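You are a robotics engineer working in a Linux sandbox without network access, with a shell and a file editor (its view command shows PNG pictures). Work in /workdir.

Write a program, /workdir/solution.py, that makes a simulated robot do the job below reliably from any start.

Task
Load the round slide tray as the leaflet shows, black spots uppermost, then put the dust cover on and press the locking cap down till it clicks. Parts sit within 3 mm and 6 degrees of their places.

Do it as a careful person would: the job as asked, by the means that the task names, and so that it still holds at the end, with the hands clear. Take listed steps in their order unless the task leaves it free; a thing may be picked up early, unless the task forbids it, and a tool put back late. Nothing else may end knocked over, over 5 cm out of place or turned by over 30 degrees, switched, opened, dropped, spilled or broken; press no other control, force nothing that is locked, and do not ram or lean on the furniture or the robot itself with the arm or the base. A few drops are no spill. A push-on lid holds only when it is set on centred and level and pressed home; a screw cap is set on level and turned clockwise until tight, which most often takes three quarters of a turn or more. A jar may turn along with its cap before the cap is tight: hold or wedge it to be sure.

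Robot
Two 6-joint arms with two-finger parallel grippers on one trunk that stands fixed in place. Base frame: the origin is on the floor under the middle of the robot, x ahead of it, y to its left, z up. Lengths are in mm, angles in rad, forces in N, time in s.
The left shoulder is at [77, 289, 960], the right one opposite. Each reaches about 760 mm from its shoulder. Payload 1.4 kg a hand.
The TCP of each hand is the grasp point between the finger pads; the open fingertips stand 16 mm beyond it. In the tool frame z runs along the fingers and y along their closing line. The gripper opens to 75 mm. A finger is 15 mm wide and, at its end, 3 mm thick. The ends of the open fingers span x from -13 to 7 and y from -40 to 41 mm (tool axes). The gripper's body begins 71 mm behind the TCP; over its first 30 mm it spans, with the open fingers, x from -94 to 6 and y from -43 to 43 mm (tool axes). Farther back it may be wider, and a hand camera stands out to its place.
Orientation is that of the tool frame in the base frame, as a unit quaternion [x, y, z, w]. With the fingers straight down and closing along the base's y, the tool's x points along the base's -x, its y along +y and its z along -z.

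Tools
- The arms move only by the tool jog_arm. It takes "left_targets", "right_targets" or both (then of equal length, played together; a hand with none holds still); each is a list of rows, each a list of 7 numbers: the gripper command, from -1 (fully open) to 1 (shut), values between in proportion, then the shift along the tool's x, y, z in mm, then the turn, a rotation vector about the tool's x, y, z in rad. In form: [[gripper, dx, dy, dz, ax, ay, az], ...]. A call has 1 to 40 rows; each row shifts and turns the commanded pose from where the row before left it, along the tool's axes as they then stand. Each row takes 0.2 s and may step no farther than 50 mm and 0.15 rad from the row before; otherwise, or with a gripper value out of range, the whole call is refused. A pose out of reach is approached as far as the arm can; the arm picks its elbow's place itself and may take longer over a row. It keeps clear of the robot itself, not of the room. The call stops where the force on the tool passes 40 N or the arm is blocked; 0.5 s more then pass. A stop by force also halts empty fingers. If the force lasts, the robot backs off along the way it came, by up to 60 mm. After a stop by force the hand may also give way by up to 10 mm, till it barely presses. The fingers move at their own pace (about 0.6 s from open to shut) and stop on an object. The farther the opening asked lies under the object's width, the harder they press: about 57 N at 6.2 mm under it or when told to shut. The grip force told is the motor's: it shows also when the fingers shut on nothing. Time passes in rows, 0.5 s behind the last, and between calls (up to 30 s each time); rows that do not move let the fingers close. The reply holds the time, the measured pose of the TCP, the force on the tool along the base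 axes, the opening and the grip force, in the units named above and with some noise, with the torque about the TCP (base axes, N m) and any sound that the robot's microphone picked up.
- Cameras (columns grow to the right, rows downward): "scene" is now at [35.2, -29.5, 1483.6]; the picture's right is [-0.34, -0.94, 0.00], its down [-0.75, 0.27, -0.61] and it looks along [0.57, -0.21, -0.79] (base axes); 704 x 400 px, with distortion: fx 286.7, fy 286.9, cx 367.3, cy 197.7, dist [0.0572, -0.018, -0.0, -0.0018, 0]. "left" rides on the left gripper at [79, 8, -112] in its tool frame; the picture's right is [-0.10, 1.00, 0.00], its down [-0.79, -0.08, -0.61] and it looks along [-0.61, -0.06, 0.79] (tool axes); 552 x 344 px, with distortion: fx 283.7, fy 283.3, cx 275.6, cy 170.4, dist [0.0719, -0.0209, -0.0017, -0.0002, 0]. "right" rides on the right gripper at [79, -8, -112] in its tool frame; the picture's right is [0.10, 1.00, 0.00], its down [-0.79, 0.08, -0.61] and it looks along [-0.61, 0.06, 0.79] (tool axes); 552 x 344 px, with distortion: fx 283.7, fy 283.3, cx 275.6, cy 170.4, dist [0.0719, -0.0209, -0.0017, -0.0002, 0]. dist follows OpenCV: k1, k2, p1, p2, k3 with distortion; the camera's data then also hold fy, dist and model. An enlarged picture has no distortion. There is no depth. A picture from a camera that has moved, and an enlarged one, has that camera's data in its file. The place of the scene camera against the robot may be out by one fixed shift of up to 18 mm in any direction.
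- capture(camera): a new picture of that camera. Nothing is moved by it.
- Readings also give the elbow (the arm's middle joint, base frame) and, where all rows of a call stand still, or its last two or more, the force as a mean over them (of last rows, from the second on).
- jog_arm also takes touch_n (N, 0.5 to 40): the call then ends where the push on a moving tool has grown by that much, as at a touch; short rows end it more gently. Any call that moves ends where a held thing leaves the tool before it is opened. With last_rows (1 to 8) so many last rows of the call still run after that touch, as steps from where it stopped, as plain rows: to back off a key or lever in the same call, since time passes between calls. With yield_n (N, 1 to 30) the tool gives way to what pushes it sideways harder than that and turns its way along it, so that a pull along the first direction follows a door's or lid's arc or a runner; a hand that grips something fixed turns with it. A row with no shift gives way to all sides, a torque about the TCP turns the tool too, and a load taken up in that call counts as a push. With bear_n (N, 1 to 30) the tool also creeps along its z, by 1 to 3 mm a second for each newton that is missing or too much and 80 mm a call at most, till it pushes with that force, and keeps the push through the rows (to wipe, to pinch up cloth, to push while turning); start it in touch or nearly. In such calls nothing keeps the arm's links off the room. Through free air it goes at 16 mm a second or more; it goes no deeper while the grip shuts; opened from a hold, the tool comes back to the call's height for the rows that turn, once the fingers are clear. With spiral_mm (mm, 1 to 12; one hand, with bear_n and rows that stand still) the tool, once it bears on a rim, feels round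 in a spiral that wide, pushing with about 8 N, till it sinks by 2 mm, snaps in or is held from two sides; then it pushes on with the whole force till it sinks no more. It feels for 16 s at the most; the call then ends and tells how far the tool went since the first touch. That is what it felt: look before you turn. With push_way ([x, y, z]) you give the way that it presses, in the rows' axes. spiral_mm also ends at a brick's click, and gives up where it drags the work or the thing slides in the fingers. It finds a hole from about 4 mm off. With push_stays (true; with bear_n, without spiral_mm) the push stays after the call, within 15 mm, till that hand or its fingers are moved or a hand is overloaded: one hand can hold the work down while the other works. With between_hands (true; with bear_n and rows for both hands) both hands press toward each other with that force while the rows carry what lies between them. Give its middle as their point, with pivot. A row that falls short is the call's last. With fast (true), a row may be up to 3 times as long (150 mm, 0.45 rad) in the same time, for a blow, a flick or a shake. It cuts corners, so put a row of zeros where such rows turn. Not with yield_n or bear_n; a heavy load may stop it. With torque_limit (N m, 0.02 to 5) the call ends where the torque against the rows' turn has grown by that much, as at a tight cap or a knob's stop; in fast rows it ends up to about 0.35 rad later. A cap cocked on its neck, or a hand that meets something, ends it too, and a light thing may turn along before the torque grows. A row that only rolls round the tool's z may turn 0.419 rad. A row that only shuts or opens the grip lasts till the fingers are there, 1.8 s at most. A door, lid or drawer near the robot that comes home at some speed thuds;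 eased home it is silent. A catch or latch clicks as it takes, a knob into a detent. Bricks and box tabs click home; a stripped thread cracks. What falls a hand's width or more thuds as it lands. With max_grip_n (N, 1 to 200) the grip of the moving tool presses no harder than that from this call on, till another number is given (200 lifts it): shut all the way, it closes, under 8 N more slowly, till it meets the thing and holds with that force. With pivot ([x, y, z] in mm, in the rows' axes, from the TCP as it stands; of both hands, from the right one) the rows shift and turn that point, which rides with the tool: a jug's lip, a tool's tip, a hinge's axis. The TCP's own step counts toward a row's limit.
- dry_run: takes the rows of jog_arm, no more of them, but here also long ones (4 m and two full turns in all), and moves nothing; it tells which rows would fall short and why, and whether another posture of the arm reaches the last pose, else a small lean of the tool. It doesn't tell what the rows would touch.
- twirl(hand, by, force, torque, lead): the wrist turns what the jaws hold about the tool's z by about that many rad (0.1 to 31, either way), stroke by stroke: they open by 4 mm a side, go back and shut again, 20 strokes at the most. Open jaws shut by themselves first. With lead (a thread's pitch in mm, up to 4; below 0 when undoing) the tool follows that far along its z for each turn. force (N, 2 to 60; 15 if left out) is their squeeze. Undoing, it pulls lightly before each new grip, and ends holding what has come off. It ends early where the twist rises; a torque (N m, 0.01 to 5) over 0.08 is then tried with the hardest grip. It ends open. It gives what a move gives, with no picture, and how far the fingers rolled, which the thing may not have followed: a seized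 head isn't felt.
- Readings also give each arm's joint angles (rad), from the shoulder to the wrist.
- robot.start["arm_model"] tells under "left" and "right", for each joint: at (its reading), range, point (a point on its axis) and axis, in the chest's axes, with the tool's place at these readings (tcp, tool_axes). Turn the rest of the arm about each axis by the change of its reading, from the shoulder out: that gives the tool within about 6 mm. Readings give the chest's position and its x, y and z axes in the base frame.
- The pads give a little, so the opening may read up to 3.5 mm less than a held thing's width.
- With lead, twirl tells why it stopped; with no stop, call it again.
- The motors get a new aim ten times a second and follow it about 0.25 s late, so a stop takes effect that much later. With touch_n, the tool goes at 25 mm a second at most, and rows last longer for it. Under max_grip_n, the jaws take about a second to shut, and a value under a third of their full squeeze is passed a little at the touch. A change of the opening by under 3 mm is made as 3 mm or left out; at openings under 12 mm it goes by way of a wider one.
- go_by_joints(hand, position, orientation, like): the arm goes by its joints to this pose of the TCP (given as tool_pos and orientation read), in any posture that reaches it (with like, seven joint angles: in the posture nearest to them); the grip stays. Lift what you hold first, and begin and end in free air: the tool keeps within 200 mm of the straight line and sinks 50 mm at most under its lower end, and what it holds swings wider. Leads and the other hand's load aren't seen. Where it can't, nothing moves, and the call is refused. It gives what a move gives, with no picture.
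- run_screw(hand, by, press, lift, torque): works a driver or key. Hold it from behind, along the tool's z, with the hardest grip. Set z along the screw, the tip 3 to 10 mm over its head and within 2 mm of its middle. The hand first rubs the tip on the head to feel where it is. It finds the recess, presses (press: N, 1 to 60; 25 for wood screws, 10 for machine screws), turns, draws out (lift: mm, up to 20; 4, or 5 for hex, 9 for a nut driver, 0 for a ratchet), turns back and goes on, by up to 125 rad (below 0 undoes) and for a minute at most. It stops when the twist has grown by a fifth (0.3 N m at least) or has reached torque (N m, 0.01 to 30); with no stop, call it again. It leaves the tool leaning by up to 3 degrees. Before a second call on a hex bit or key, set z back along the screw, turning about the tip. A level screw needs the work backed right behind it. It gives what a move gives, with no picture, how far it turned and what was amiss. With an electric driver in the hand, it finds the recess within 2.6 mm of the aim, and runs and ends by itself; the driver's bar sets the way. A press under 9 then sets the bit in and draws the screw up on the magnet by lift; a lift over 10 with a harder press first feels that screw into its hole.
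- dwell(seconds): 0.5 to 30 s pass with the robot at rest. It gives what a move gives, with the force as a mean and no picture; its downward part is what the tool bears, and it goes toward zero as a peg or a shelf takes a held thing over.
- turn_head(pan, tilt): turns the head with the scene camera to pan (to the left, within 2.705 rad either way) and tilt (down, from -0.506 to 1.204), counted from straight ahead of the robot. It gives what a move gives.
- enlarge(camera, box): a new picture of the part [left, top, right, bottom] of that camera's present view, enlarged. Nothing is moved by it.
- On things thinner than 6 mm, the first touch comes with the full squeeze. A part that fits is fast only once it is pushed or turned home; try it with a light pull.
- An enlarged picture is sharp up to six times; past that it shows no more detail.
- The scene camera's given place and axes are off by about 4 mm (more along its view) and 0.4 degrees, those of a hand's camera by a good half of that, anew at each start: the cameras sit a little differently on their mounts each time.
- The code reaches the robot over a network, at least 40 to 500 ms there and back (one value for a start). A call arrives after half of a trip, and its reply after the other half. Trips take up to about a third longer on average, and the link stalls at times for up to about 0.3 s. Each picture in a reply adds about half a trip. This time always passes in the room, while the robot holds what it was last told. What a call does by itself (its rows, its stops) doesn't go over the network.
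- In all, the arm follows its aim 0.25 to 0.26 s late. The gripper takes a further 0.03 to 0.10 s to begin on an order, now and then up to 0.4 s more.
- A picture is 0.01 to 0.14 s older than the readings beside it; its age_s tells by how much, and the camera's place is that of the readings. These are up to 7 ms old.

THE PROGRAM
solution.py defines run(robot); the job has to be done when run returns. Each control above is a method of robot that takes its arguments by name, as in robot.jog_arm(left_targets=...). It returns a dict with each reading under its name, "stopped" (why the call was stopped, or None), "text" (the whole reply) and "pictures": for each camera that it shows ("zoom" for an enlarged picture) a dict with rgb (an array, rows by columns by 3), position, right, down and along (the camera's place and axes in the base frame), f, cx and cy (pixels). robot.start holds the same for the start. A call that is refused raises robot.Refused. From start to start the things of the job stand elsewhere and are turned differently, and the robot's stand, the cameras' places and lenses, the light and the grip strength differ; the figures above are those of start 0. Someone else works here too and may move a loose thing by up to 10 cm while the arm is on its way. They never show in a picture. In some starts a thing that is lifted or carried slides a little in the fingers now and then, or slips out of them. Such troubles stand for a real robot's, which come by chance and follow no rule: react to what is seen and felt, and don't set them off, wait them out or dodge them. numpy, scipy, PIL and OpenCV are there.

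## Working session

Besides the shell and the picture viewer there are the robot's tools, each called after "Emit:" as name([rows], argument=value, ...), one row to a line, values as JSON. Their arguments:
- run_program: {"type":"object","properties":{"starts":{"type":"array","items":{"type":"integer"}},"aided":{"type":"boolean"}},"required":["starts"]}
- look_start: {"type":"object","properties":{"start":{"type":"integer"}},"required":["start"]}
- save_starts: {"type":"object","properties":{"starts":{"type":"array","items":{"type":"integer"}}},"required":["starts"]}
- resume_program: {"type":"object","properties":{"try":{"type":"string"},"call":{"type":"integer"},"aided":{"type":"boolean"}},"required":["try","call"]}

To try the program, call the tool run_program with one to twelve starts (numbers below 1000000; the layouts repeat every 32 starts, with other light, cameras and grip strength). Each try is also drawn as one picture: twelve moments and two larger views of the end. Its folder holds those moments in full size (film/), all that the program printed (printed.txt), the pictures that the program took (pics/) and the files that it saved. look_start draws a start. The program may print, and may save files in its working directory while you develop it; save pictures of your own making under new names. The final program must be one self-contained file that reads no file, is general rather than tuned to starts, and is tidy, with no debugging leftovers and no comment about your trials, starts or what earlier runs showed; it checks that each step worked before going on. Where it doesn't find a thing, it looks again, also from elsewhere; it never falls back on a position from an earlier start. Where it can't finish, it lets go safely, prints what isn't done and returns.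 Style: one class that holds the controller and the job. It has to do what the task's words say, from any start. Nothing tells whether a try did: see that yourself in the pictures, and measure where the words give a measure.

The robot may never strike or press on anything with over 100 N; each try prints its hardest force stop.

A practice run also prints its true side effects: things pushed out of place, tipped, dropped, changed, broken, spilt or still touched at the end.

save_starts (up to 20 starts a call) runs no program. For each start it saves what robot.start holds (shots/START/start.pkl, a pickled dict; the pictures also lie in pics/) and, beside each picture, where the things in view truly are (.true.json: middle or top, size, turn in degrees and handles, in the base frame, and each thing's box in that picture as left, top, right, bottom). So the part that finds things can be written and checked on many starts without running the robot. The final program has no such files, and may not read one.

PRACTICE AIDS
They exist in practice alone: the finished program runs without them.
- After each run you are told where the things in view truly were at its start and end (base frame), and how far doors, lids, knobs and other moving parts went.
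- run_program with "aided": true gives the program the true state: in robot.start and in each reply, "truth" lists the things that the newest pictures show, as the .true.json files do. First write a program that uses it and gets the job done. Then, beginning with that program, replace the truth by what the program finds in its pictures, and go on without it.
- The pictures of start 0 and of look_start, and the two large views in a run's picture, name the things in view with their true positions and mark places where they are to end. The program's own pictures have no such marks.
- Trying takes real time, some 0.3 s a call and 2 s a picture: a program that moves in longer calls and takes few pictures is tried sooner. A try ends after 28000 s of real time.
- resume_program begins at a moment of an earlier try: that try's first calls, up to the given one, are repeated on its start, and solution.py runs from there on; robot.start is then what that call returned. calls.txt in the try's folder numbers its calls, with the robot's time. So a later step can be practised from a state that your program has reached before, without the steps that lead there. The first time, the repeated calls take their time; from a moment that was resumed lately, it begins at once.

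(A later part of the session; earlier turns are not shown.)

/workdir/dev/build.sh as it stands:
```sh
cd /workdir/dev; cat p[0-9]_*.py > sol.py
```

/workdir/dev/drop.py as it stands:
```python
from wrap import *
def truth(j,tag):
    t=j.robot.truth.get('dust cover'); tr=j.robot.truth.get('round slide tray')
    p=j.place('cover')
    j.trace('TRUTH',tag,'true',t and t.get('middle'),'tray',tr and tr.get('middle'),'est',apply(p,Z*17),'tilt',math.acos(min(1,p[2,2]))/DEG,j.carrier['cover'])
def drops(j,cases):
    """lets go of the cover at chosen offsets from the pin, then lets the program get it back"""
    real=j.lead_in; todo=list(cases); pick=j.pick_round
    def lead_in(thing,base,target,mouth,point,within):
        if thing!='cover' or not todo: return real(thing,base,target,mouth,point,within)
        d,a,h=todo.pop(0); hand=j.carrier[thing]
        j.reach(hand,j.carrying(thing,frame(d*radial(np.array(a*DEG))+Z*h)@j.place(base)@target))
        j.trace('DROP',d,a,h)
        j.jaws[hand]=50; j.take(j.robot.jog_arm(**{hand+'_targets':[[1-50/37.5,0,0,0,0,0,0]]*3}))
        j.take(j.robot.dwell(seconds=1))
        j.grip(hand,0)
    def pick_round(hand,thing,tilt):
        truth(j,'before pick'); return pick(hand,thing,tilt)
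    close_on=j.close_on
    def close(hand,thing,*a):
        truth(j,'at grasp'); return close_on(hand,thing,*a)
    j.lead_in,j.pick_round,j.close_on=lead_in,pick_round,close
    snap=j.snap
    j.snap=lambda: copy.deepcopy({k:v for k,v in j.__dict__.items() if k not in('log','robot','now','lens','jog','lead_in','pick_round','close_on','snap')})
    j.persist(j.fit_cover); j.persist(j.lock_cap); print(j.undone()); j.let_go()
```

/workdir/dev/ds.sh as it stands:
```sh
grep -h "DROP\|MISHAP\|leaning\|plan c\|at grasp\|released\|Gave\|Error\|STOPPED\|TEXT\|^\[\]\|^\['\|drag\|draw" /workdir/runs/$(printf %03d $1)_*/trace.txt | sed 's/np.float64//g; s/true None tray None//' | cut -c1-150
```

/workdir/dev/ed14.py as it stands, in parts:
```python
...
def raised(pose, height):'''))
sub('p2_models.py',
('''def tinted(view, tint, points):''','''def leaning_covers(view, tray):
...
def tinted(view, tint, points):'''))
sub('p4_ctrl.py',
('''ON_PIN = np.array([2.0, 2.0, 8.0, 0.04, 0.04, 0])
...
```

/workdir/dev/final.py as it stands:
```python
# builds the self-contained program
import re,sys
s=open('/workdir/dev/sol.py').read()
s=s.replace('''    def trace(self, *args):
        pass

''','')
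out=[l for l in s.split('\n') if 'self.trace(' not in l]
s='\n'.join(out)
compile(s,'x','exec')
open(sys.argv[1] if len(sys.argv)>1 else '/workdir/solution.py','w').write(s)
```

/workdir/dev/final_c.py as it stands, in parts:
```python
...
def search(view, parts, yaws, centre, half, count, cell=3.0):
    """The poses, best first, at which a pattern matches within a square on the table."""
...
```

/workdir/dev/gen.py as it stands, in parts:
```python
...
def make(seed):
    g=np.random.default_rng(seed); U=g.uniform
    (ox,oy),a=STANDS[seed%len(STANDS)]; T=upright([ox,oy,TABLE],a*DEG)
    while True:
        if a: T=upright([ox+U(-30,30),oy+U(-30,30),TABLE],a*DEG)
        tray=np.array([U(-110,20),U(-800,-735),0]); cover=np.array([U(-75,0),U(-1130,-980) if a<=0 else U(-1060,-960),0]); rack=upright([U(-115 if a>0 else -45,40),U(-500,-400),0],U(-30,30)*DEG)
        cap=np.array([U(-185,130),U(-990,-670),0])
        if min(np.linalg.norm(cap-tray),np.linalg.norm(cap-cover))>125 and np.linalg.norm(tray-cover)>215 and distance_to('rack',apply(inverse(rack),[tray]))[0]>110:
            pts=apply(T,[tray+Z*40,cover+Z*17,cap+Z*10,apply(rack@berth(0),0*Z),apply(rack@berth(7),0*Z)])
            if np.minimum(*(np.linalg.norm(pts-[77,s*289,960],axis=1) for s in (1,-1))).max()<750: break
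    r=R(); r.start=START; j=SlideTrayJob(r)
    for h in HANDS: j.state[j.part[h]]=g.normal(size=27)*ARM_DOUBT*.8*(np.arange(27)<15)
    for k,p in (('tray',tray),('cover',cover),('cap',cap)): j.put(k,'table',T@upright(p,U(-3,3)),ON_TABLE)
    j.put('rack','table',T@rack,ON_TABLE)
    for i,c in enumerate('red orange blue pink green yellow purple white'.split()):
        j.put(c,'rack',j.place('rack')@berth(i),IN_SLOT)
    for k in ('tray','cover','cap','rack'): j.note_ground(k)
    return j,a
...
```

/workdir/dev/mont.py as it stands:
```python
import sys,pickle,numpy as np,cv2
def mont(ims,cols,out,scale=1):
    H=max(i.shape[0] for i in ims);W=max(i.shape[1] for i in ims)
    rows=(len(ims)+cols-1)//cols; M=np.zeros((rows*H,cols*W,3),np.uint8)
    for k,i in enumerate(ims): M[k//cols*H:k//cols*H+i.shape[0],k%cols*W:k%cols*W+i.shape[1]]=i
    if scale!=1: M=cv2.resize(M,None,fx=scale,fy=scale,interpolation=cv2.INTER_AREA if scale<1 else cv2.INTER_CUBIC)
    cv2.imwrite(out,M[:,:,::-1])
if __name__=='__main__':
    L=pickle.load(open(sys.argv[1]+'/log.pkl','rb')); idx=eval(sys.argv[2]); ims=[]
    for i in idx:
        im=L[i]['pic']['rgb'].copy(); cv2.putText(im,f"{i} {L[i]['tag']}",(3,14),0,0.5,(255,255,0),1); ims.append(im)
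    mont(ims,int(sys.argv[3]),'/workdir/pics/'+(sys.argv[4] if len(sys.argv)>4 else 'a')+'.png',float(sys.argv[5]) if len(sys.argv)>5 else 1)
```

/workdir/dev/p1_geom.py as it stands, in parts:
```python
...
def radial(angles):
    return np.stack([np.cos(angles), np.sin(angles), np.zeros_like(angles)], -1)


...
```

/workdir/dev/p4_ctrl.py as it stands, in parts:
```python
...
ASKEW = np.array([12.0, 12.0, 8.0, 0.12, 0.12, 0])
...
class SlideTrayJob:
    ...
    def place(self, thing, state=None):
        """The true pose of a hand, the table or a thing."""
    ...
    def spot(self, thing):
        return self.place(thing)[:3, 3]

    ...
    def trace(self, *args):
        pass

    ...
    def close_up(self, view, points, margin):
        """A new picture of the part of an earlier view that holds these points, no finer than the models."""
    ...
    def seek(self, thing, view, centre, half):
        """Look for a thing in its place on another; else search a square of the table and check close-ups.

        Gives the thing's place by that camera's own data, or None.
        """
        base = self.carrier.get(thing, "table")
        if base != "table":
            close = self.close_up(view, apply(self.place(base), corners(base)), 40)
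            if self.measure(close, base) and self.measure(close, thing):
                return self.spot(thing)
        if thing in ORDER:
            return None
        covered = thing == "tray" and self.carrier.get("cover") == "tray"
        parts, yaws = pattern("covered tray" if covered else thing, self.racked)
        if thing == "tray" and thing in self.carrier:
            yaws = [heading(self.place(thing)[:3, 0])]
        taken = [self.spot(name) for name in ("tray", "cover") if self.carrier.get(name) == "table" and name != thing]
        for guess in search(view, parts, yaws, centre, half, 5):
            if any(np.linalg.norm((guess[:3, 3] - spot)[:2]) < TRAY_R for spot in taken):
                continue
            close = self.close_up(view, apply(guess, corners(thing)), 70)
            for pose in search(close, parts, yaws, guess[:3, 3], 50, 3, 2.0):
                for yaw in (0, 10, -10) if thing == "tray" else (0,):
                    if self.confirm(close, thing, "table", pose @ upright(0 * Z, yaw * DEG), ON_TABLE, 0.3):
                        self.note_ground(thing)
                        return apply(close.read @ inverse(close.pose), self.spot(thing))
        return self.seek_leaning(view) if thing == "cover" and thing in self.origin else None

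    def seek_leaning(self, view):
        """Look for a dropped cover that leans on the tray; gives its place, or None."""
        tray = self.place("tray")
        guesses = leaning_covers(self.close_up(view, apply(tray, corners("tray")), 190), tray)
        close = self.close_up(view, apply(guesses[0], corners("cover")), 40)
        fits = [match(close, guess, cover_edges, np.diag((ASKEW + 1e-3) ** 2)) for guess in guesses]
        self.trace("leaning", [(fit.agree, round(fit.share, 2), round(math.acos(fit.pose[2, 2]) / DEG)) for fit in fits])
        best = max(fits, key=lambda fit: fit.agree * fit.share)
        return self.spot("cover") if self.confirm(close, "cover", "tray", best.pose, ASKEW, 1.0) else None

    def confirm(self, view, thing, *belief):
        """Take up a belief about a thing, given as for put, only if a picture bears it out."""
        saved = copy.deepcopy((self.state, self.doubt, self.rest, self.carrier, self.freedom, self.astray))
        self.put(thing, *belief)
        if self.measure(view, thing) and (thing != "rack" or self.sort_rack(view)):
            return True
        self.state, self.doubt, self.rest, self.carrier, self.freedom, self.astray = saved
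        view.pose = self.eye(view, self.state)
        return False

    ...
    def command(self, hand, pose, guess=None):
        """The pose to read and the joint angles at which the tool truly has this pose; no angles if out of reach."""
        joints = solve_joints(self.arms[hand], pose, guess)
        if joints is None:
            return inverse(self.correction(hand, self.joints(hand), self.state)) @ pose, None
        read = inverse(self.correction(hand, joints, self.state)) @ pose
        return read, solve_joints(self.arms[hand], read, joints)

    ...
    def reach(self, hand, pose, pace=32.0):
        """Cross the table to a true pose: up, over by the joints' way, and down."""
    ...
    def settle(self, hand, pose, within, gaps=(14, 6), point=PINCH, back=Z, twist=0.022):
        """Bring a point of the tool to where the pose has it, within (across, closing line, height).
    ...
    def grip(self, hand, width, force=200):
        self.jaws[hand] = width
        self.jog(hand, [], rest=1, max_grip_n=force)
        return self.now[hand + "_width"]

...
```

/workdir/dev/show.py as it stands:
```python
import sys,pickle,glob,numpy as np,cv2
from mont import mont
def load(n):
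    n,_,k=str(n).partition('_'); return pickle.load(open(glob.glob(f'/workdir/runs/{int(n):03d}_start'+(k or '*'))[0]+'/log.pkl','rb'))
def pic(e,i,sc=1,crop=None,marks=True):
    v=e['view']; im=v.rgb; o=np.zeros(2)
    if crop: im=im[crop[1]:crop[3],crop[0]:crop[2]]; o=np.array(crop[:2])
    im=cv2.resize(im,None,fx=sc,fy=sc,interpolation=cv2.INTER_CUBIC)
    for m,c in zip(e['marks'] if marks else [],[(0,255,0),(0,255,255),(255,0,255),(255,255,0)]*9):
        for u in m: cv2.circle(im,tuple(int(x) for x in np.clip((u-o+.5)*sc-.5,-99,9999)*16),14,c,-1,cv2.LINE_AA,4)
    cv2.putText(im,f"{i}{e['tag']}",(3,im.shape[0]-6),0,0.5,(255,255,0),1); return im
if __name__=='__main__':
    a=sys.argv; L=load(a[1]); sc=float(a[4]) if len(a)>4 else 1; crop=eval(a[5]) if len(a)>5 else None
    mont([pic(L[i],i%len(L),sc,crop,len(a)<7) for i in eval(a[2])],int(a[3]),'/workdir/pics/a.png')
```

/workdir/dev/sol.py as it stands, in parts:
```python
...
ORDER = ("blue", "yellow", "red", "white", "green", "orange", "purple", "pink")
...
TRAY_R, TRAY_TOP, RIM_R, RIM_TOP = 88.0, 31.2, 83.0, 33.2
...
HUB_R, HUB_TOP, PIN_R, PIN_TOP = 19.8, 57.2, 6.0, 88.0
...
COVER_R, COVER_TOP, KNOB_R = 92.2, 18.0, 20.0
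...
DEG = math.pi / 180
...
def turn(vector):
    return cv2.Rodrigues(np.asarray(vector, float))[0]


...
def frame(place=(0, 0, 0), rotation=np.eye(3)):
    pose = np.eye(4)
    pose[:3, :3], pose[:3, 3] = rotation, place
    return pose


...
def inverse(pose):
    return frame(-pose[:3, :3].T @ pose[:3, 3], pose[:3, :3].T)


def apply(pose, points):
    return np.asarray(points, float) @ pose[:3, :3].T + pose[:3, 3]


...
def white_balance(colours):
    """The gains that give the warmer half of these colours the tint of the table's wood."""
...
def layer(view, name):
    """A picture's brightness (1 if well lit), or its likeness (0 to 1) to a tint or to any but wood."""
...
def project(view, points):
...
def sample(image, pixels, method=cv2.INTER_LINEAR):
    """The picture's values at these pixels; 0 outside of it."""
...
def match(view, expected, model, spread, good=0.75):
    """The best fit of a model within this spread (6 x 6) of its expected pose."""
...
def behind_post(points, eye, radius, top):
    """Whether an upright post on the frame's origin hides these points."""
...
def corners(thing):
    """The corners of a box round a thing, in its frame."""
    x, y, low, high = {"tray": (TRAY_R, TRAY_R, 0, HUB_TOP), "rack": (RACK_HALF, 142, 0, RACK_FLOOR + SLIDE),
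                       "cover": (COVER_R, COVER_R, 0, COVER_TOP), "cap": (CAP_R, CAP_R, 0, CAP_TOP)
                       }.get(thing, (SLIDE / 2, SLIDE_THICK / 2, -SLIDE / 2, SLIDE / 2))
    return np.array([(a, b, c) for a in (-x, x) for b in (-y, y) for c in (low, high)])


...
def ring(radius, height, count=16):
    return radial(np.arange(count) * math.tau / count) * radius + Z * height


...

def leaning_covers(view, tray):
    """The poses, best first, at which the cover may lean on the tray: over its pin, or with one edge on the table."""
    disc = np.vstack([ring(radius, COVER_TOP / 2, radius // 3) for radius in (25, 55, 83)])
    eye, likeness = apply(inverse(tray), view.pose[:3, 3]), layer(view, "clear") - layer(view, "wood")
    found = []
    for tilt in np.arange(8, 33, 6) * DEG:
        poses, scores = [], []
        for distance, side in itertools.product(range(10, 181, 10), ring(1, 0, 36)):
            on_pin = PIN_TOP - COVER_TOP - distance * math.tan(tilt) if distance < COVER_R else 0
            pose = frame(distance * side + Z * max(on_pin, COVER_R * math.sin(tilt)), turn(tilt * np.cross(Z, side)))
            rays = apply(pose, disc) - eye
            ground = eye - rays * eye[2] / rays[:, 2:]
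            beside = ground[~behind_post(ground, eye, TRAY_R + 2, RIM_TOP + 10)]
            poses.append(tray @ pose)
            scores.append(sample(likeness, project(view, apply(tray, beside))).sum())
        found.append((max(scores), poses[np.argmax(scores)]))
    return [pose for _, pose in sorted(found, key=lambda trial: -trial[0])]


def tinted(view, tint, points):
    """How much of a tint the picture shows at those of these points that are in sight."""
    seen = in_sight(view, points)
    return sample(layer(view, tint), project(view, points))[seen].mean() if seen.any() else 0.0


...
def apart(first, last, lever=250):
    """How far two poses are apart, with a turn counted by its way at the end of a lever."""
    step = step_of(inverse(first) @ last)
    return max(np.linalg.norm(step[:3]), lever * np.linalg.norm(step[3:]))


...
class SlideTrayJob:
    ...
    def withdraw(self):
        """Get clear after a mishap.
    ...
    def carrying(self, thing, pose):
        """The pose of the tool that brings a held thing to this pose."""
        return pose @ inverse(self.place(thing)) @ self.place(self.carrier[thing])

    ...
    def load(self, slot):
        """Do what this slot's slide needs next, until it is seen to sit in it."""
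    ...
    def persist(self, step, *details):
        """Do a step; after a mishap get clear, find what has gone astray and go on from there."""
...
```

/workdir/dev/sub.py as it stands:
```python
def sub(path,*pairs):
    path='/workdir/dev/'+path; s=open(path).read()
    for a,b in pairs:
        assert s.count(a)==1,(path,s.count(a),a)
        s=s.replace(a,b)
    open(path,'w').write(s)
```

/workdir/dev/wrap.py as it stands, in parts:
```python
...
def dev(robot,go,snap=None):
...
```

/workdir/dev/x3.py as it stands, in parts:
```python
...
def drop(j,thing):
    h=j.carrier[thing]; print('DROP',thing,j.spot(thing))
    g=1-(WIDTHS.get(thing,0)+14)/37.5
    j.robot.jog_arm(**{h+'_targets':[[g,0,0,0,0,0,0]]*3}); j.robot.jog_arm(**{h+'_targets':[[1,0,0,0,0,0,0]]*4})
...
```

View /workdir/pics/a.png

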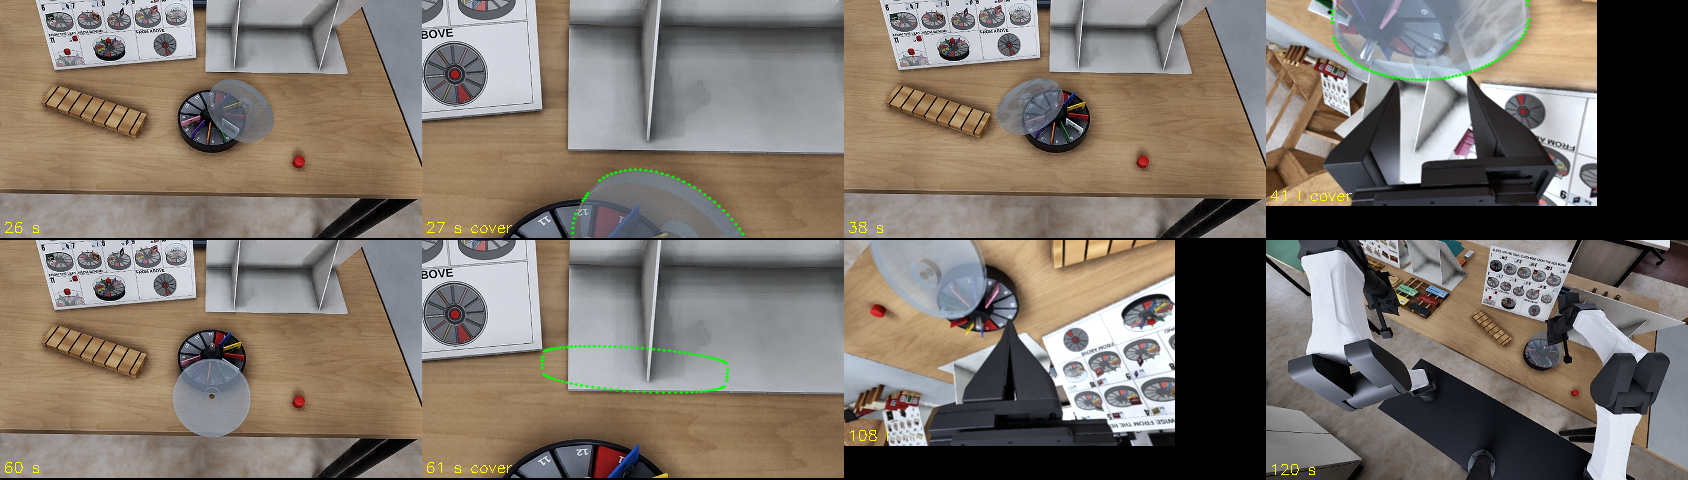

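```bash
cd /workdir/dev; cat > ed15.py <<'EOF'
from sub import sub
s=open('p2_models.py').read()
old=s[s.index('def leaning_covers'):s.index('def tinted(view')]
sub('p2_models.py',(old,'''def leaning_covers(view, tray, count):
    """Distinct poses, best first, at which the cover may lean on the tray: on its pin, or with an edge on the table.

    Beside the tray, the cover shows as a grey patch with wood round it.
    """
    points = np.vstack([ring(45, COVER_TOP / 2, 12), ring(80, COVER_TOP / 2, 24), ring(112, COVER_TOP / 2, 36)])
    weights, likeness = np.repeat([1, -1], 36), layer(view, "clear") - layer(view, "wood")
    eye, trials, found = apply(inverse(tray), view.pose[:3, 3]), [], []
    for tilt, distance, side in itertools.product(np.arange(2, 33, 6) * DEG, range(10, 181, 10), ring(1, 0, 36)):
        on_pin = PIN_TOP - COVER_TOP - distance * math.tan(tilt) if distance < COVER_R else 0
        pose = frame(distance * side + Z * max(on_pin, COVER_R * math.sin(tilt)), turn(tilt * np.cross(Z, side)))
        rays = apply(pose, points) - eye
        ground = eye - rays * eye[2] / rays[:, 2:]
        beside = ~behind_post(ground, eye, TRAY_R + 2, RIM_TOP + 10)
        trials.append((weights * beside @ sample(likeness, project(view, apply(tray, ground))), tray @ pose))
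    for _, pose in sorted(trials, key=lambda trial: -trial[0]):
        if len(found) < count and all(apart(pose, other, 150) > 30 for other in found):
            found.append(pose)
    return found


'''))
s=open('p4_ctrl.py').read()
old=s[s.index('        tray = self.place("tray")\n        guesses = leaning'):s.index('    def confirm(')]
sub('p4_ctrl.py',(old,'''        tray = self.place("tray")
        for guess in leaning_covers(self.close_up(view, apply(tray, corners("tray")), 190), tray, 5):
            close = self.close_up(view, apply(guess, corners("cover")), 40)
            fit = match(close, guess, cover_edges, np.diag((ASKEW + 1e-3) ** 2))
            self.trace("leaning", fit.agree, fit.share, math.acos(fit.pose[2, 2]) / DEG)
            if fit.share > 0.65 and self.confirm(close, "cover", "tray", fit.pose, ASKEW):
                return self.spot("cover")
        return None

'''))
EOF
python3 ed15.py && sh build.sh; cat > lean_t.py <<'EOF'
import sys,time
from show import load
from sol import *
def run(n,idx):
    L=load(n)
    for i in idx:
        e=L[i]; v=e['view']; v.smooth=cv2.GaussianBlur(v.rgb.astype(np.float32),(0,0),.7)*white_balance(e['snap']['wood'][v.camera]); v.layers={}
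        tray=e['places']['tray']; t0=time.time(); G=leaning_covers(v,tray,5); dt=time.time()-t0; out=[]
        for g in G:
            f=match(v,g,cover_edges,np.diag((ASKEW+1e-3)**2)); d=(f.pose[:3,3]-tray[:3,3]); g0=g[:3,3]-tray[:3,3]
            out.append(f"({g0[0]:.0f},{g0[1]:.0f},t{math.acos(g[2,2])/DEG:.0f})>({d[0]:.0f},{d[1]:.0f},t{math.acos(f.pose[2,2])/DEG:.0f}) {f.share:.2f}")
        print(n,i,f'{dt:.1f}s',' | '.join(out[:4]))
if __name__=='__main__':
    run('90',[11,26,38,60,68,76,108]); run('89',[11,23,34,47])
EOF
python3 lean_t.py
```

```text
90 11 0.6s (8,-180,t8)>(0,-175,t11) 0.96 | (-23,-178,t20)>(-6,-172,t11) 0.97 | (8,-180,t20)>(-4,-173,t11) 0.95 | (-21,-159,t32)>(-10,-170,t12) 0.79
90 26 0.5s (4,-80,t32)>(7,-71,t24) 0.92 | (17,-78,t20)>(10,-71,t24) 0.89 | (-8,-59,t2)>(4,-70,t23) 0.92 | (-9,-69,t14)>(6,-71,t24) 0.93
90 38 0.5s (24,76,t32)>(22,66,t26) 0.76 | (21,67,t20)>(22,65,t25) 0.96 | (7,50,t8)>(18,65,t25) 0.94 | (46,89,t14)>(28,66,t26) 0.95
90 60 0.5s (-100,-4,t2)>(-112,1,t21) 0.94 | (-110,-5,t14)>(-115,1,t21) 0.99 | (-120,-5,t32)>(-117,3,t29) 0.93 | (-130,-6,t2)>(-111,3,t23) 0.92
90 68 0.6s (-100,-5,t8)>(-114,1,t19) 0.76 | (-110,-5,t26)>(-115,1,t29) 0.85 | (-130,-6,t14)>(-115,-0,t23) 0.94 | (-130,-6,t2)>(-112,1,t22) 0.85
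90 76 0.5s (-100,-5,t2)>(-110,2,t25) 0.88 | (-110,-5,t14)>(-113,3,t26) 0.95 | (-120,-6,t26)>(-115,3,t26) 0.94 | (-90,-4,t26)>(-114,3,t27) 0.96
90 108 0.5s (-110,-5,t20)>(-112,-6,t17) 0.80 | (-92,-39,t8)>(-105,-14,t15) 0.72 | (-89,11,t8)>(-116,4,t19) 0.94 | (-129,17,t32)>(-117,5,t20) 0.93
89 11 0.5s (-5,-120,t32)>(-2,-107,t19) 0.89 | (-5,-120,t20)>(1,-108,t19) 0.91 | (16,-119,t8)>(5,-110,t18) 0.96 | (-4,-90,t14)>(-1,-107,t19) 0.89
89 23 0.6s (65,-124,t20)>(63,-113,t18) 0.95 | (65,-124,t32)>(59,-112,t19) 0.94 | (65,-124,t8)>(67,-115,t18) 0.93 | (42,-80,t2)>(47,-109,t19) 0.57
89 34 0.5s (-3,-80,t32)>(-15,-67,t26) 0.95 | (-3,-70,t20)>(-14,-67,t25) 0.94 | (-13,-59,t8)>(-16,-66,t25) 0.94 | (-4,-100,t20)>(-13,-67,t25) 0.94
89 47 0.5s (4,100,t14)>(-10,99,t20) 0.91 | (-15,109,t32)>(-14,99,t20) 0.91 | (4,110,t2)>(-7,100,t19) 0.88 | (-12,89,t14)>(-14,99,t20) 0.92
```

```bash
cd /workdir; python3 - <<'EOF'
s=open('dev/drop.py').read()
s=s.replace("""        j.reach(hand,j.carrying(thing,frame(d*radial(np.array(a*DEG))+Z*h)@j.place(base)@target))
        j.trace('DROP',d,a,h)""","""        goal=j.carrying(thing,frame(d*radial(np.array(a*DEG))+Z*h)@j.place(base)@target)
        if j.command(hand,goal)[1] is None: j.trace('DROP skipped',d,a); return lead_in(thing,base,target,mouth,point,within)
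        j.reach(hand,goal); j.settle(hand,goal,(3,3,5),())
        j.trace('DROP',d,a,h)""")
s=s.replace("""        j.grip(hand,0)
""","""        try: j.grip(hand,0)
        except InterruptedError: raise Again
""")
s=s.replace("""    j.persist(j.fit_cover); j.persist(j.lock_cap)""","""    while True:
        try: j.persist(j.fit_cover); break
        except Again: j.withdraw()
    j.persist(j.lock_cap)""")
s=s.replace("def truth(","class Again(Exception): pass\ndef truth(")
open('dev/drop.py','w').write(s)
EOF
cat > solution.py <<'EOF'
import sys; sys.path.insert(0,'/workdir/dev')
from drop import *
def run(robot): dev(robot,lambda j: drops(j,[(110,180,70),(60,180,60),(100,0,70),(45,0,55),(11,-90,50),(170,-140,70),(8,-90,50),(20,120,50),(5,-90,50)]),'/workdir/runs/082_start78626/snap_286_cover.pkl')
EOF
```

```text
(no output)
```

Emit:
resume_program(try="082_start78626", call=286)

```text
start 78626: the program ran to its end; ended at 866 s after 288 calls; force stops 0; side effects: none; picture: runs/091_start78626/film.png
truly, at the start (base frame, mm): round slide tray middle [512.0, -29.0, 784.0], turned -136.0 degrees; blue slide middle [524.0, 234.0, 771.0], turned -110.0 degrees; yellow slide middle [560.0, 335.0, 771.0], turned -110.0 degrees; red slide middle [499.0, 166.0, 771.0], turned -110.0 degrees; white slide middle [585.0, 403.0, 771.0], turned -110.0 degrees; green slide middle [548.0, 302.0, 771.0], turned -110.0 degrees; orange slide middle [511.0, 200.0, 771.0], turned -110.0 degrees; purple slide middle [573.0, 369.0, 771.0], turned -110.0 degrees; pink slide middle [536.0, 268.0, 771.0], turned -110.0 degrees; dust cover middle [553.0, -307.0, 757.0], turned -74.0 degrees; locking cap middle [397.0, -245.0, 750.0], turned 12.0 degrees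; black divider middle [445.0, 730.0, 756.0], turned -90.0 degrees; front cover middle [535.0, 730.0, 756.0], turned -90.0 degrees; slide sorter middle [542.0, 285.0, 751.0], turned -110.0 degrees
truly, at the end (base frame, mm): round slide tray middle [511.0, -32.0, 784.0], turned 53.0 degrees; blue slide middle [556.0, -66.0, 771.0], turned 53.0 degrees; yellow slide middle [533.0, -84.0, 771.0], turned 23.0 degrees; red slide middle [504.0, -88.0, 771.0], turned -7.0 degrees; white slide middle [477.0, -77.0, 771.0], turned -38.0 degrees; green slide middle [459.0, -53.0, 771.0], turned -67.0 degrees; orange slide middle [455.0, -25.0, 771.0], turned -97.0 degrees; purple slide middle [466.0, 2.0, 771.0], turned -127.0 degrees; pink slide middle [489.0, 20.0, 771.0], turned -157.0 degrees; dust cover middle [511.0, -32.0, 799.0], turned -44.0 degrees; locking cap middle [511.0, -32.0, 827.0], turned 27.0 degrees
```

```bash
sh /workdir/dev/ds.sh 91
```

```text
[286] t=454.1 plan cover right 20.0
[292] t=466.8 TRUTH at grasp  est [ 543.4 -311.5  755.8] tilt 0.0 table
[300] t=479.6 DROP 110 180 70
[313] t=489.6 leaning 89 0.95 18.9
[313] t=489.6 plan cover right 20.0
[318] t=502.7 TRUTH at grasp  est [386.8 -44.8 784.6] tilt 19.0 tray
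[326] t=514.8 DROP 60 180 60
[338] t=524.8 leaning 83 0.88 24.44
[338] t=524.8 plan cover right 20.0
[343] t=536.9 TRUTH at grasp  est [425.6 -23.2 794.9] tilt 25.12 tray
[349] t=545.1 DROP skipped 100 0
[349] t=545.1 DROP skipped 45 0
[351] t=549.2 DROP 11 -90 50
[363] t=562.7 leaning 90 0.95 25.52
[363] t=562.7 plan cover right 20.0
[368] t=573.4 TRUTH at grasp  est [ 478.9 -109.8  795.5] tilt 25.32 tray
[376] t=585.0 DROP 170 -140 70
[384] t=594.6 plan cover right 20.0
[387] t=601.5 MISHAP the cover is not where it was
[396] t=610.8 plan cover right 20.0
[399] t=617.1 MISHAP the cover is not where it was
[412] t=626.4 leaning 91 0.97 11.14
[412] t=626.4 plan cover right 30.0
[417] t=636.8 TRUTH at grasp  est [ 372.9 -145.6  772.9] tilt 10.95 tray
[425] t=649.5 DROP 8 -90 50
[439] t=663.0 leaning 91 0.96 26.93
[439] t=663.0 plan cover right 20.0
[444] t=674.3 TRUTH at grasp  est [ 506.5 -115.2  794.8] tilt 26.74 tray
   TEXT 450 stopped in row 6 (right hand): the held thing left the tool; the commanded pose is now the measured one
[450] STOPPED stopped in row 6 (right hand): the held thing left the tool; the commanded pose is now the measured one
[450] t=682.7 MISHAP the cover slipped out of the right hand
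[459] t=692.2 plan cover right 20.0
[464] t=701.1 TRUTH at grasp  est [ 498.  -112.3  792.1] tilt 25.08 tray
[473] t=714.8 DROP 20 120 50
[487] t=728.5 leaning 86 0.91 24.21
[487] t=728.5 plan cover right 20.0
[492] t=740.4 TRUTH at grasp  est [458.6  27.8 796.9] tilt 24.06 tray
[500] t=752.0 DROP 5 -90 50
[513] t=765.6 leaning 89 0.94 22.23
[513] t=765.6 plan cover right 20.0
[518] t=776.5 TRUTH at grasp  est [505.1 -42.5 825.6] tilt 22.2 tray
[541] t=808.2 released cover [ 0.4 -0.2  0.3 -0.1  0.2  0. ]
[541] t=808.2 plan cap right 25.0
[547] t=821.5 TRUTH at grasp  est [507.7 -34.8 797.8] tilt 0.26 tray
   TEXT 567 heard: snap
[572] t=855.5 released cap [ 0.   0.1 -0.4 -0.   0.2 -0. ]
[]
```

```bash
cd /workdir/dev; cat > ed16.py <<'EOF'
from sub import sub
s=open('p4_ctrl.py').read()
old=s[s.index('        return self.seek_leaning(view) if'):s.index('    def confirm(')]
sub('p4_ctrl.py',(old,'''        return None

    def seek_leaning(self, view):
        """Look for a dropped cover that leans on the tray; tells whether it was found."""
        tray = self.place("tray")
        for guess in leaning_covers(self.close_up(view, apply(tray, corners("tray")), 190), tray, 4):
            close = self.close_up(view, apply(guess, corners("cover")), 40)
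            fit = match(close, guess, cover_edges, np.diag((ASKEW + 1e-3) ** 2))
            self.trace("leaning", fit.agree, fit.share, math.acos(fit.pose[2, 2]) / DEG)
            overlaps = np.linalg.norm((fit.pose - tray)[:2, 3]) < TRAY_R + COVER_R + 4
            if overlaps and fit.share > 0.65 and self.confirm(close, "cover", "tray", fit.pose, ASKEW):
                return True
        return False

'''),
('''        if thing in ORDER:
            return None
        covered =''','''        if thing == "cover" and thing in self.origin and self.seek_leaning(view):
            return self.spot(thing)
        if thing in ORDER:
            return None
        covered ='''),
('"""Look for a thing in its place on another; else search a square of the table and check close-ups.',
 '"""Look for a thing on the one it was left on; else search a square of the table and check close-ups.'))
EOF
python3 ed16.py && sh build.sh; python3 -c "
for n in (136053,141865,148732,170532,469659,5075,650642,651146,78626,802124,839064,916936,177117,177765,211758,222833,229135,306529,332071,568608,814381,921887): print(n,n%32,end='; ')"
cat > ../solution.py <<'EOF'
import sys; sys.path.insert(0,'/workdir/dev')
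from drop import *
def run(robot): dev(robot,lambda j: drops(j,[(260,-90,30),(190,-90,60),(170,-140,70),(172,-60,70),(130,-100,100),(90,-30,60),(140,60,70),(215,-100,90),(1,0,55)]),'/workdir/runs/082_start916936/snap_288_cover.pkl')
EOF
```

```text
136053 21; 141865 9; 148732 28; 170532 4; 469659 27; 5075 19; 650642 18; 651146 10; 78626 2; 802124 12; 839064 24; 916936 8; 177117 29; 177765 5; 211758 14; 222833 17; 229135 15; 306529 1; 332071 7; 568608 0; 814381 13; 921887 31; 
```

Emit:
resume_program(try="082_start916936", call=288)

```text
start 916936: the program ran to its end; ended at 831 s after 219 calls; force stops 0; side effects: talk cover on the floor; picture: runs/092_start916936/film.png
truly, at the start (base frame, mm): round slide tray middle [481.0, -162.0, 784.0], turned -115.0 degrees; blue slide middle [516.0, 85.0, 771.0], turned -64.0 degrees; yellow slide middle [469.0, 182.0, 771.0], turned -64.0 degrees; red slide middle [547.0, 20.0, 771.0], turned -64.0 degrees; white slide middle [438.0, 247.0, 771.0], turned -64.0 degrees; green slide middle [485.0, 149.0, 771.0], turned -64.0 degrees; orange slide middle [531.0, 52.0, 771.0], turned -64.0 degrees; purple slide middle [454.0, 214.0, 771.0], turned -64.0 degrees; pink slide middle [500.0, 117.0, 771.0], turned -64.0 degrees; dust cover middle [483.0, -491.0, 757.0], turned -124.0 degrees; locking cap middle [630.0, -49.0, 750.0], turned -180.0 degrees; slide sorter middle [492.0, 133.0, 751.0], turned -64.0 degrees
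truly, at the end (base frame, mm): round slide tray middle [476.0, -161.0, 784.0], turned 76.0 degrees; blue slide middle [531.0, -174.0, 771.0], turned 76.0 degrees; yellow slide middle [517.0, -200.0, 771.0], turned 46.0 degrees; red slide middle [492.0, -215.0, 771.0], turned 16.0 degrees; white slide middle [463.0, -216.0, 771.0], turned -13.0 degrees; green slide middle [437.0, -202.0, 771.0], turned -43.0 degrees; orange slide middle [422.0, -177.0, 771.0], turned -74.0 degrees; purple slide middle [421.0, -148.0, 771.0], turned -104.0 degrees; pink slide middle [435.0, -122.0, 771.0], turned -134.0 degrees; locking cap middle [630.0, -49.0, 750.0], turned -180.0 degrees; black divider middle [445.0, 630.0, 756.0], turned -90.0 degrees
sist(j.fit_cover); break
         ~~~~~~~~~^^^^^^^^^^^^^
  File "/workdir/dev/sol.py", line 1903, in persist
    self.find(thing)
    ~~~~~~~~~^^^^^^^
  File "/workdir/dev/sol.py", line 1124, in find
    raise RuntimeError(f"the {name_of(thing)} was not found")
RuntimeError: the cover was not found
```

```bash
sh /workdir/dev/ds.sh 92
```

```text
[288] t=550.1 plan cover right 15.0
[294] t=565.1 TRUTH at grasp  est [ 485.7 -495.   756.6] tilt 0.0 table
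[304] t=582.7 DROP 260 -90 30
[314] t=596.9 leaning 18 0.19 12.58
[315] t=596.9 leaning 18 0.19 23.31
[316] t=596.9 leaning 17 0.18 28.64
[317] t=596.9 leaning 23 0.24 36.75
[318] t=596.9 plan cover right 15.0
[323] t=609.6 TRUTH at grasp  est [ 480.2 -424.5  756.6] tilt 0.0 table
[327] t=616.0 MISHAP the right hand missed the cover
[337] t=627.0 leaning 18 0.19 10.54
[338] t=627.0 leaning 14 0.15 16.13
[339] t=627.0 leaning 18 0.19 26.06
[340] t=627.0 leaning 19 0.2 34.65
[341] t=627.0 plan cover right 15.0
[346] t=639.7 TRUTH at grasp  est [ 505.  -488.6  756.6] tilt 0.0 table
[355] t=655.8 DROP 190 -90 60
   TEXT 356 heard: thud
[363] t=666.4 leaning 89 0.95 0.12
[364] t=666.4 leaning 41 0.44 4.29
[365] t=666.4 leaning 23 0.24 19.49
[366] t=666.4 leaning 38 0.4 6.06
[367] t=666.4 plan cover right 15.0
[372] t=679.3 TRUTH at grasp  est [ 480.1 -355.1  756.6] tilt 0.0 table
[380] t=693.7 DROP 170 -140 70
   TEXT 381 heard: thud
[388] t=704.1 leaning 17 0.18 12.29
[389] t=704.1 leaning 16 0.17 16.76
[390] t=704.1 leaning 22 0.21 31.66
[391] t=704.1 leaning 23 0.24 36.31
[398] t=712.8 leaning 18 0.19 10.32
[399] t=712.8 leaning 17 0.18 16.68
[400] t=712.8 leaning 18 0.19 26.18
[401] t=712.8 leaning 22 0.23 36.0
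[409] t=722.7 leaning 21 0.22 9.19
[410] t=722.7 leaning 18 0.19 17.53
[411] t=722.7 leaning 22 0.23 25.18
[412] t=722.7 leaning 23 0.24 36.23
[419] t=731.3 leaning 18 0.19 9.74
[420] t=731.3 leaning 18 0.19 23.16
[421] t=731.3 leaning 17 0.16 24.87
[422] t=731.3 leaning 24 0.26 36.34
[430] t=741.8 leaning 19 0.2 11.29
[431] t=741.8 leaning 12 0.12 13.85
[432] t=741.8 leaning 18 0.19 26.24
[433] t=741.8 leaning 23 0.24 38.41
[441] t=752.3 leaning 20 0.21 10.84
[442] t=752.3 leaning 21 0.22 17.24
[443] t=752.3 leaning 22 0.23 25.81
[444] t=752.3 leaning 21 0.22 31.74
[452] t=767.0 leaning 44 0.46 27.54
[453] t=767.0 leaning 25 0.32 34.04
[454] t=767.0 leaning 25 0.35 33.65
[455] t=767.0 leaning 31 0.48 32.28
[464] t=780.3 leaning 20 0.31 27.74
[465] t=780.3 leaning 15 0.16 23.42
[466] t=780.3 leaning 14 0.19 22.75
[467] t=780.3 leaning 21 0.22 20.67
[476] t=796.0 leaning 20 0.27 28.28
[477] t=796.0 leaning 22 0.23 12.31
[478] t=796.0 leaning 17 0.18 32.01
[479] t=796.0 leaning 0 0.0 33.73
[487] t=806.1 leaning 15 0.19 3.62
[488] t=806.1 leaning 15 0.16 31.77
[489] t=806.1 leaning 14 0.15 16.64
[490] t=806.1 leaning 0 0.0 20.0
[496] t=817.1 leaning 0 0.0 8.0
[497] t=817.1 leaning 0 0.0 14.0
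[498] t=817.1 leaning 0 0.0 32.0
[499] t=817.1 leaning 18 0.27 10.04
    raise RuntimeError(f"the {name_of(thing)} was not found")
RuntimeError: the cover was not found
```

```bash
cd /workdir/dev; grep -n "^\[32[3-9]\]\|^#1[0-4] \|settle" ../runs/092_*/trace.txt | sed -n '9,22p' | cut -c1-110; python3 - <<'EOF'
from show import *
L=load('92')
print([(i,e['tag'].split()[0],round(e['now']['clock'])) for i,e in enumerate(L) if e['view'].f[0]<600][:22])
EOF
```

```text
28:    settle 22 [ 1.3  0.7 -0.5] [-0.  -0.3 -0.1]
29:    settle 8 [-1.9 -0.1 -2.3] [0.3 0.3 0.2]
30:    settle 0 [-0.2 -0.6  0.3] [0.1 0.  0.2]
31:[327] t=616.0 gripped cover 31.3
32:[327] t=616.0 MISHAP the right hand missed the cover
33:[327] t=616.0 MARK mishap
47:    settle 22 [-1.  -0.  -0.4] [ 0.1 -0.  -0. ]
48:    settle 8 [-0.6  0.4 -1.2] [ 0.1  0.2 -0. ]
49:    settle 0 [ 1.8 -0.1  1.4] [ 0.1 -0.4  0.1]
50:    settle 0 [-0.9 -0.9  0.5] [0.2 0.1 0.1]
53:    settle 0 [1.3 0.4 3.1] [ 0.  -0.6 -0.1]
68:    settle 22 [ 1.7  0.9 -0.8] [ 0.2 -0.2  0.2]
69:    settle 8 [0.8 0.5 0.3] [ 0.2 -0.2  0.2]
70:    settle 0 [-0.2 -0.3 -0.9] [-0.2  0.4 -0.2]
[(0, 'r', 562), (1, 'r', 565), (2, 's', 597), (3, 's', 597), (9, 'r', 607), (10, 'r', 610), (11, 'l', 616), (12, 'r', 616), (13, 's', 616), (14, 's', 627), (15, 's', 627), (21, 'r', 637), (22, 'r', 640), (23, 's', 666), (24, 's', 666), (30, 'r', 677), (31, 'r', 679), (32, 's', 704), (33, 's', 704), (41, 's', 713), (42, 's', 713), (51, 's', 723)]
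```

```bash
cd /workdir/dev; python3 show.py 92 "[10,12,24,33]" 4 0.6
```

```text
(no output)
```

View /workdir/pics/a.png

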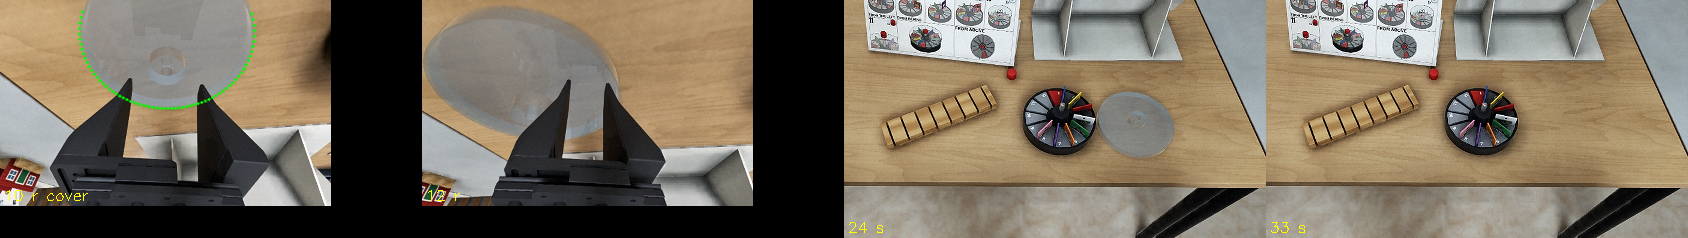

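```bash
cat > /workdir/solution.py <<'EOF'
import sys; sys.path.insert(0,'/workdir/dev')
from drop import *
def run(robot): dev(robot,lambda j: drops(j,[(172,-60,70),(168,-115,70),(130,-100,100),(90,-30,60),(140,80,70),(215,-100,90),(1,0,55)]),'/workdir/runs/082_start916936/snap_288_cover.pkl')
EOF
```

```text
(no output)
```

Emit:
resume_program(try="082_start916936", call=288)

```text
start 916936: the program ran to its end; ended at 937 s after 236 calls; force stops 0; side effects: none; picture: runs/093_start916936/film.png
truly, at the start (base frame, mm): round slide tray middle [481.0, -162.0, 784.0], turned -115.0 degrees; blue slide middle [516.0, 85.0, 771.0], turned -64.0 degrees; yellow slide middle [469.0, 182.0, 771.0], turned -64.0 degrees; red slide middle [547.0, 20.0, 771.0], turned -64.0 degrees; white slide middle [438.0, 247.0, 771.0], turned -64.0 degrees; green slide middle [485.0, 149.0, 771.0], turned -64.0 degrees; orange slide middle [531.0, 52.0, 771.0], turned -64.0 degrees; purple slide middle [454.0, 214.0, 771.0], turned -64.0 degrees; pink slide middle [500.0, 117.0, 771.0], turned -64.0 degrees; dust cover middle [483.0, -491.0, 757.0], turned -124.0 degrees; locking cap middle [630.0, -49.0, 750.0], turned -180.0 degrees; slide sorter middle [492.0, 133.0, 751.0], turned -64.0 degrees
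truly, at the end (base frame, mm): round slide tray middle [476.0, -161.0, 784.0], turned 77.0 degrees; blue slide middle [531.0, -174.0, 771.0], turned 77.0 degrees; yellow slide middle [517.0, -200.0, 771.0], turned 47.0 degrees; red slide middle [492.0, -215.0, 771.0], turned 17.0 degrees; white slide middle [463.0, -216.0, 771.0], turned -13.0 degrees; green slide middle [437.0, -202.0, 771.0], turned -43.0 degrees; orange slide middle [421.0, -178.0, 771.0], turned -73.0 degrees; purple slide middle [421.0, -148.0, 771.0], turned -104.0 degrees; pink slide middle [435.0, -122.0, 771.0], turned -134.0 degrees; dust cover middle [476.0, -161.0, 799.0], turned -7.0 degrees; locking cap middle [476.0, -161.0, 827.0], turned -155.0 degrees; black divider middle [445.0, 630.0, 756.0], turned -90.0 degrees
```

```bash
sh /workdir/dev/ds.sh 93 | grep -v "leaning [0-9]* 0.[0-4]"
```

```text
[288] t=550.1 plan cover right 15.0
[294] t=565.1 TRUTH at grasp  est [ 485.7 -495.   756.6] tilt 0.0 table
[302] t=579.9 DROP 172 -60 70
[310] t=590.7 leaning 90 0.96 10.91
[310] t=590.7 plan cover right 20.0
[315] t=601.9 TRUTH at grasp  est [ 566.  -315.1  773.1] tilt 10.84 tray
[324] t=618.2 DROP 168 -115 70
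[333] t=628.8 leaning 92 0.97 18.05
[333] t=628.8 plan cover right 15.0
[338] t=639.8 TRUTH at grasp  est [ 423.3 -314.7  784.6] tilt 17.9 tray
[346] t=653.8 DROP 130 -100 100
[355] t=664.2 leaning 85 0.9 19.04
[355] t=664.2 plan cover right 15.0
[360] t=675.8 TRUTH at grasp  est [ 446.9 -271.4  785.5] tilt 18.86 tray
[368] t=690.7 DROP 90 -30 60
[377] t=701.6 leaning 85 0.9 26.59
[377] t=701.6 plan cover right 35.0
[382] t=715.9 TRUTH at grasp  est [ 549.8 -202.7  795.6] tilt 26.57 tray
[392] t=732.7 DROP 140 80 70
[401] t=744.4 leaning 81 0.85 4.23
[401] t=744.4 plan cover right 20.0
[406] t=756.5 TRUTH at grasp  est [506.3 -23.3 786. ] tilt 4.19 tray
[418] t=777.4 DROP 215 -100 90
   TEXT 419 heard: thud
[427] t=787.9 leaning 92 0.98 0.14
[430] t=787.9 leaning 89 0.95 0.06
[439] t=796.9 leaning 91 0.97 0.09
[450] t=808.3 leaning 92 0.97 0.17
[451] t=808.3 leaning 91 0.96 0.18
[459] t=817.2 leaning 91 0.97 0.2
[461] t=817.2 leaning 92 0.98 0.13
[463] t=817.2 plan cover right 15.0
[468] t=831.0 TRUTH at grasp  est [ 444.2 -362.2  756.5] tilt 0.0 table
[476] t=846.1 DROP 1 0 55
[485] t=861.1 plan cap right 40.0
[490] t=874.2 TRUTH at grasp  est [ 481.3 -163.2  798.6] tilt 0.05 tray
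   TEXT 514 heard: snap
[520] t=922.1 released cap [ 0.2  0.1 -0.3 -0.1 -0.2  0. ]
[]
```

```bash
cd /workdir/dev && sh build.sh && python3 final.py && python3 unused.py; awk 'length>120{print FILENAME": "FNR": "length}' ../solution.py; cp ../solution.py final_d.py; grep -n "trace\|open(\|pickle\|/workdir\|truth" ../solution.py; diff final_c.py final_d.py | grep -c '^[<>]'; python3 - <<'EOF'
import os,re,random
used={int(re.search(r'start(\d+)',d).group(1)) for d in os.listdir('/workdir/runs') if 'start' in d}
if os.path.isdir('/workdir/shots'): used|={int(d) for d in os.listdir('/workdir/shots') if d.isdigit()}
random.seed(9401); out=[]
for l in range(32):
    while True:
        n=random.randrange(100,31000)*32+l
        if n not in used: break
    out.append(n)
random.shuffle(out)
print(out[:10]); print(out[10:21]); print(out[21:])
EOF
```

```text
unused ['__init__', 'run']
long []
>120 0
94
[408000, 350677, 403300, 531055, 89439, 895229, 841520, 419217, 108485, 571801]
[199779, 690797, 600103, 192266, 470466, 601726, 142995, 13734, 773916, 483201, 501723]
[858039, 562124, 946038, 364169, 127598, 896852, 427432, 34674, 332971, 783544, 43930]
```

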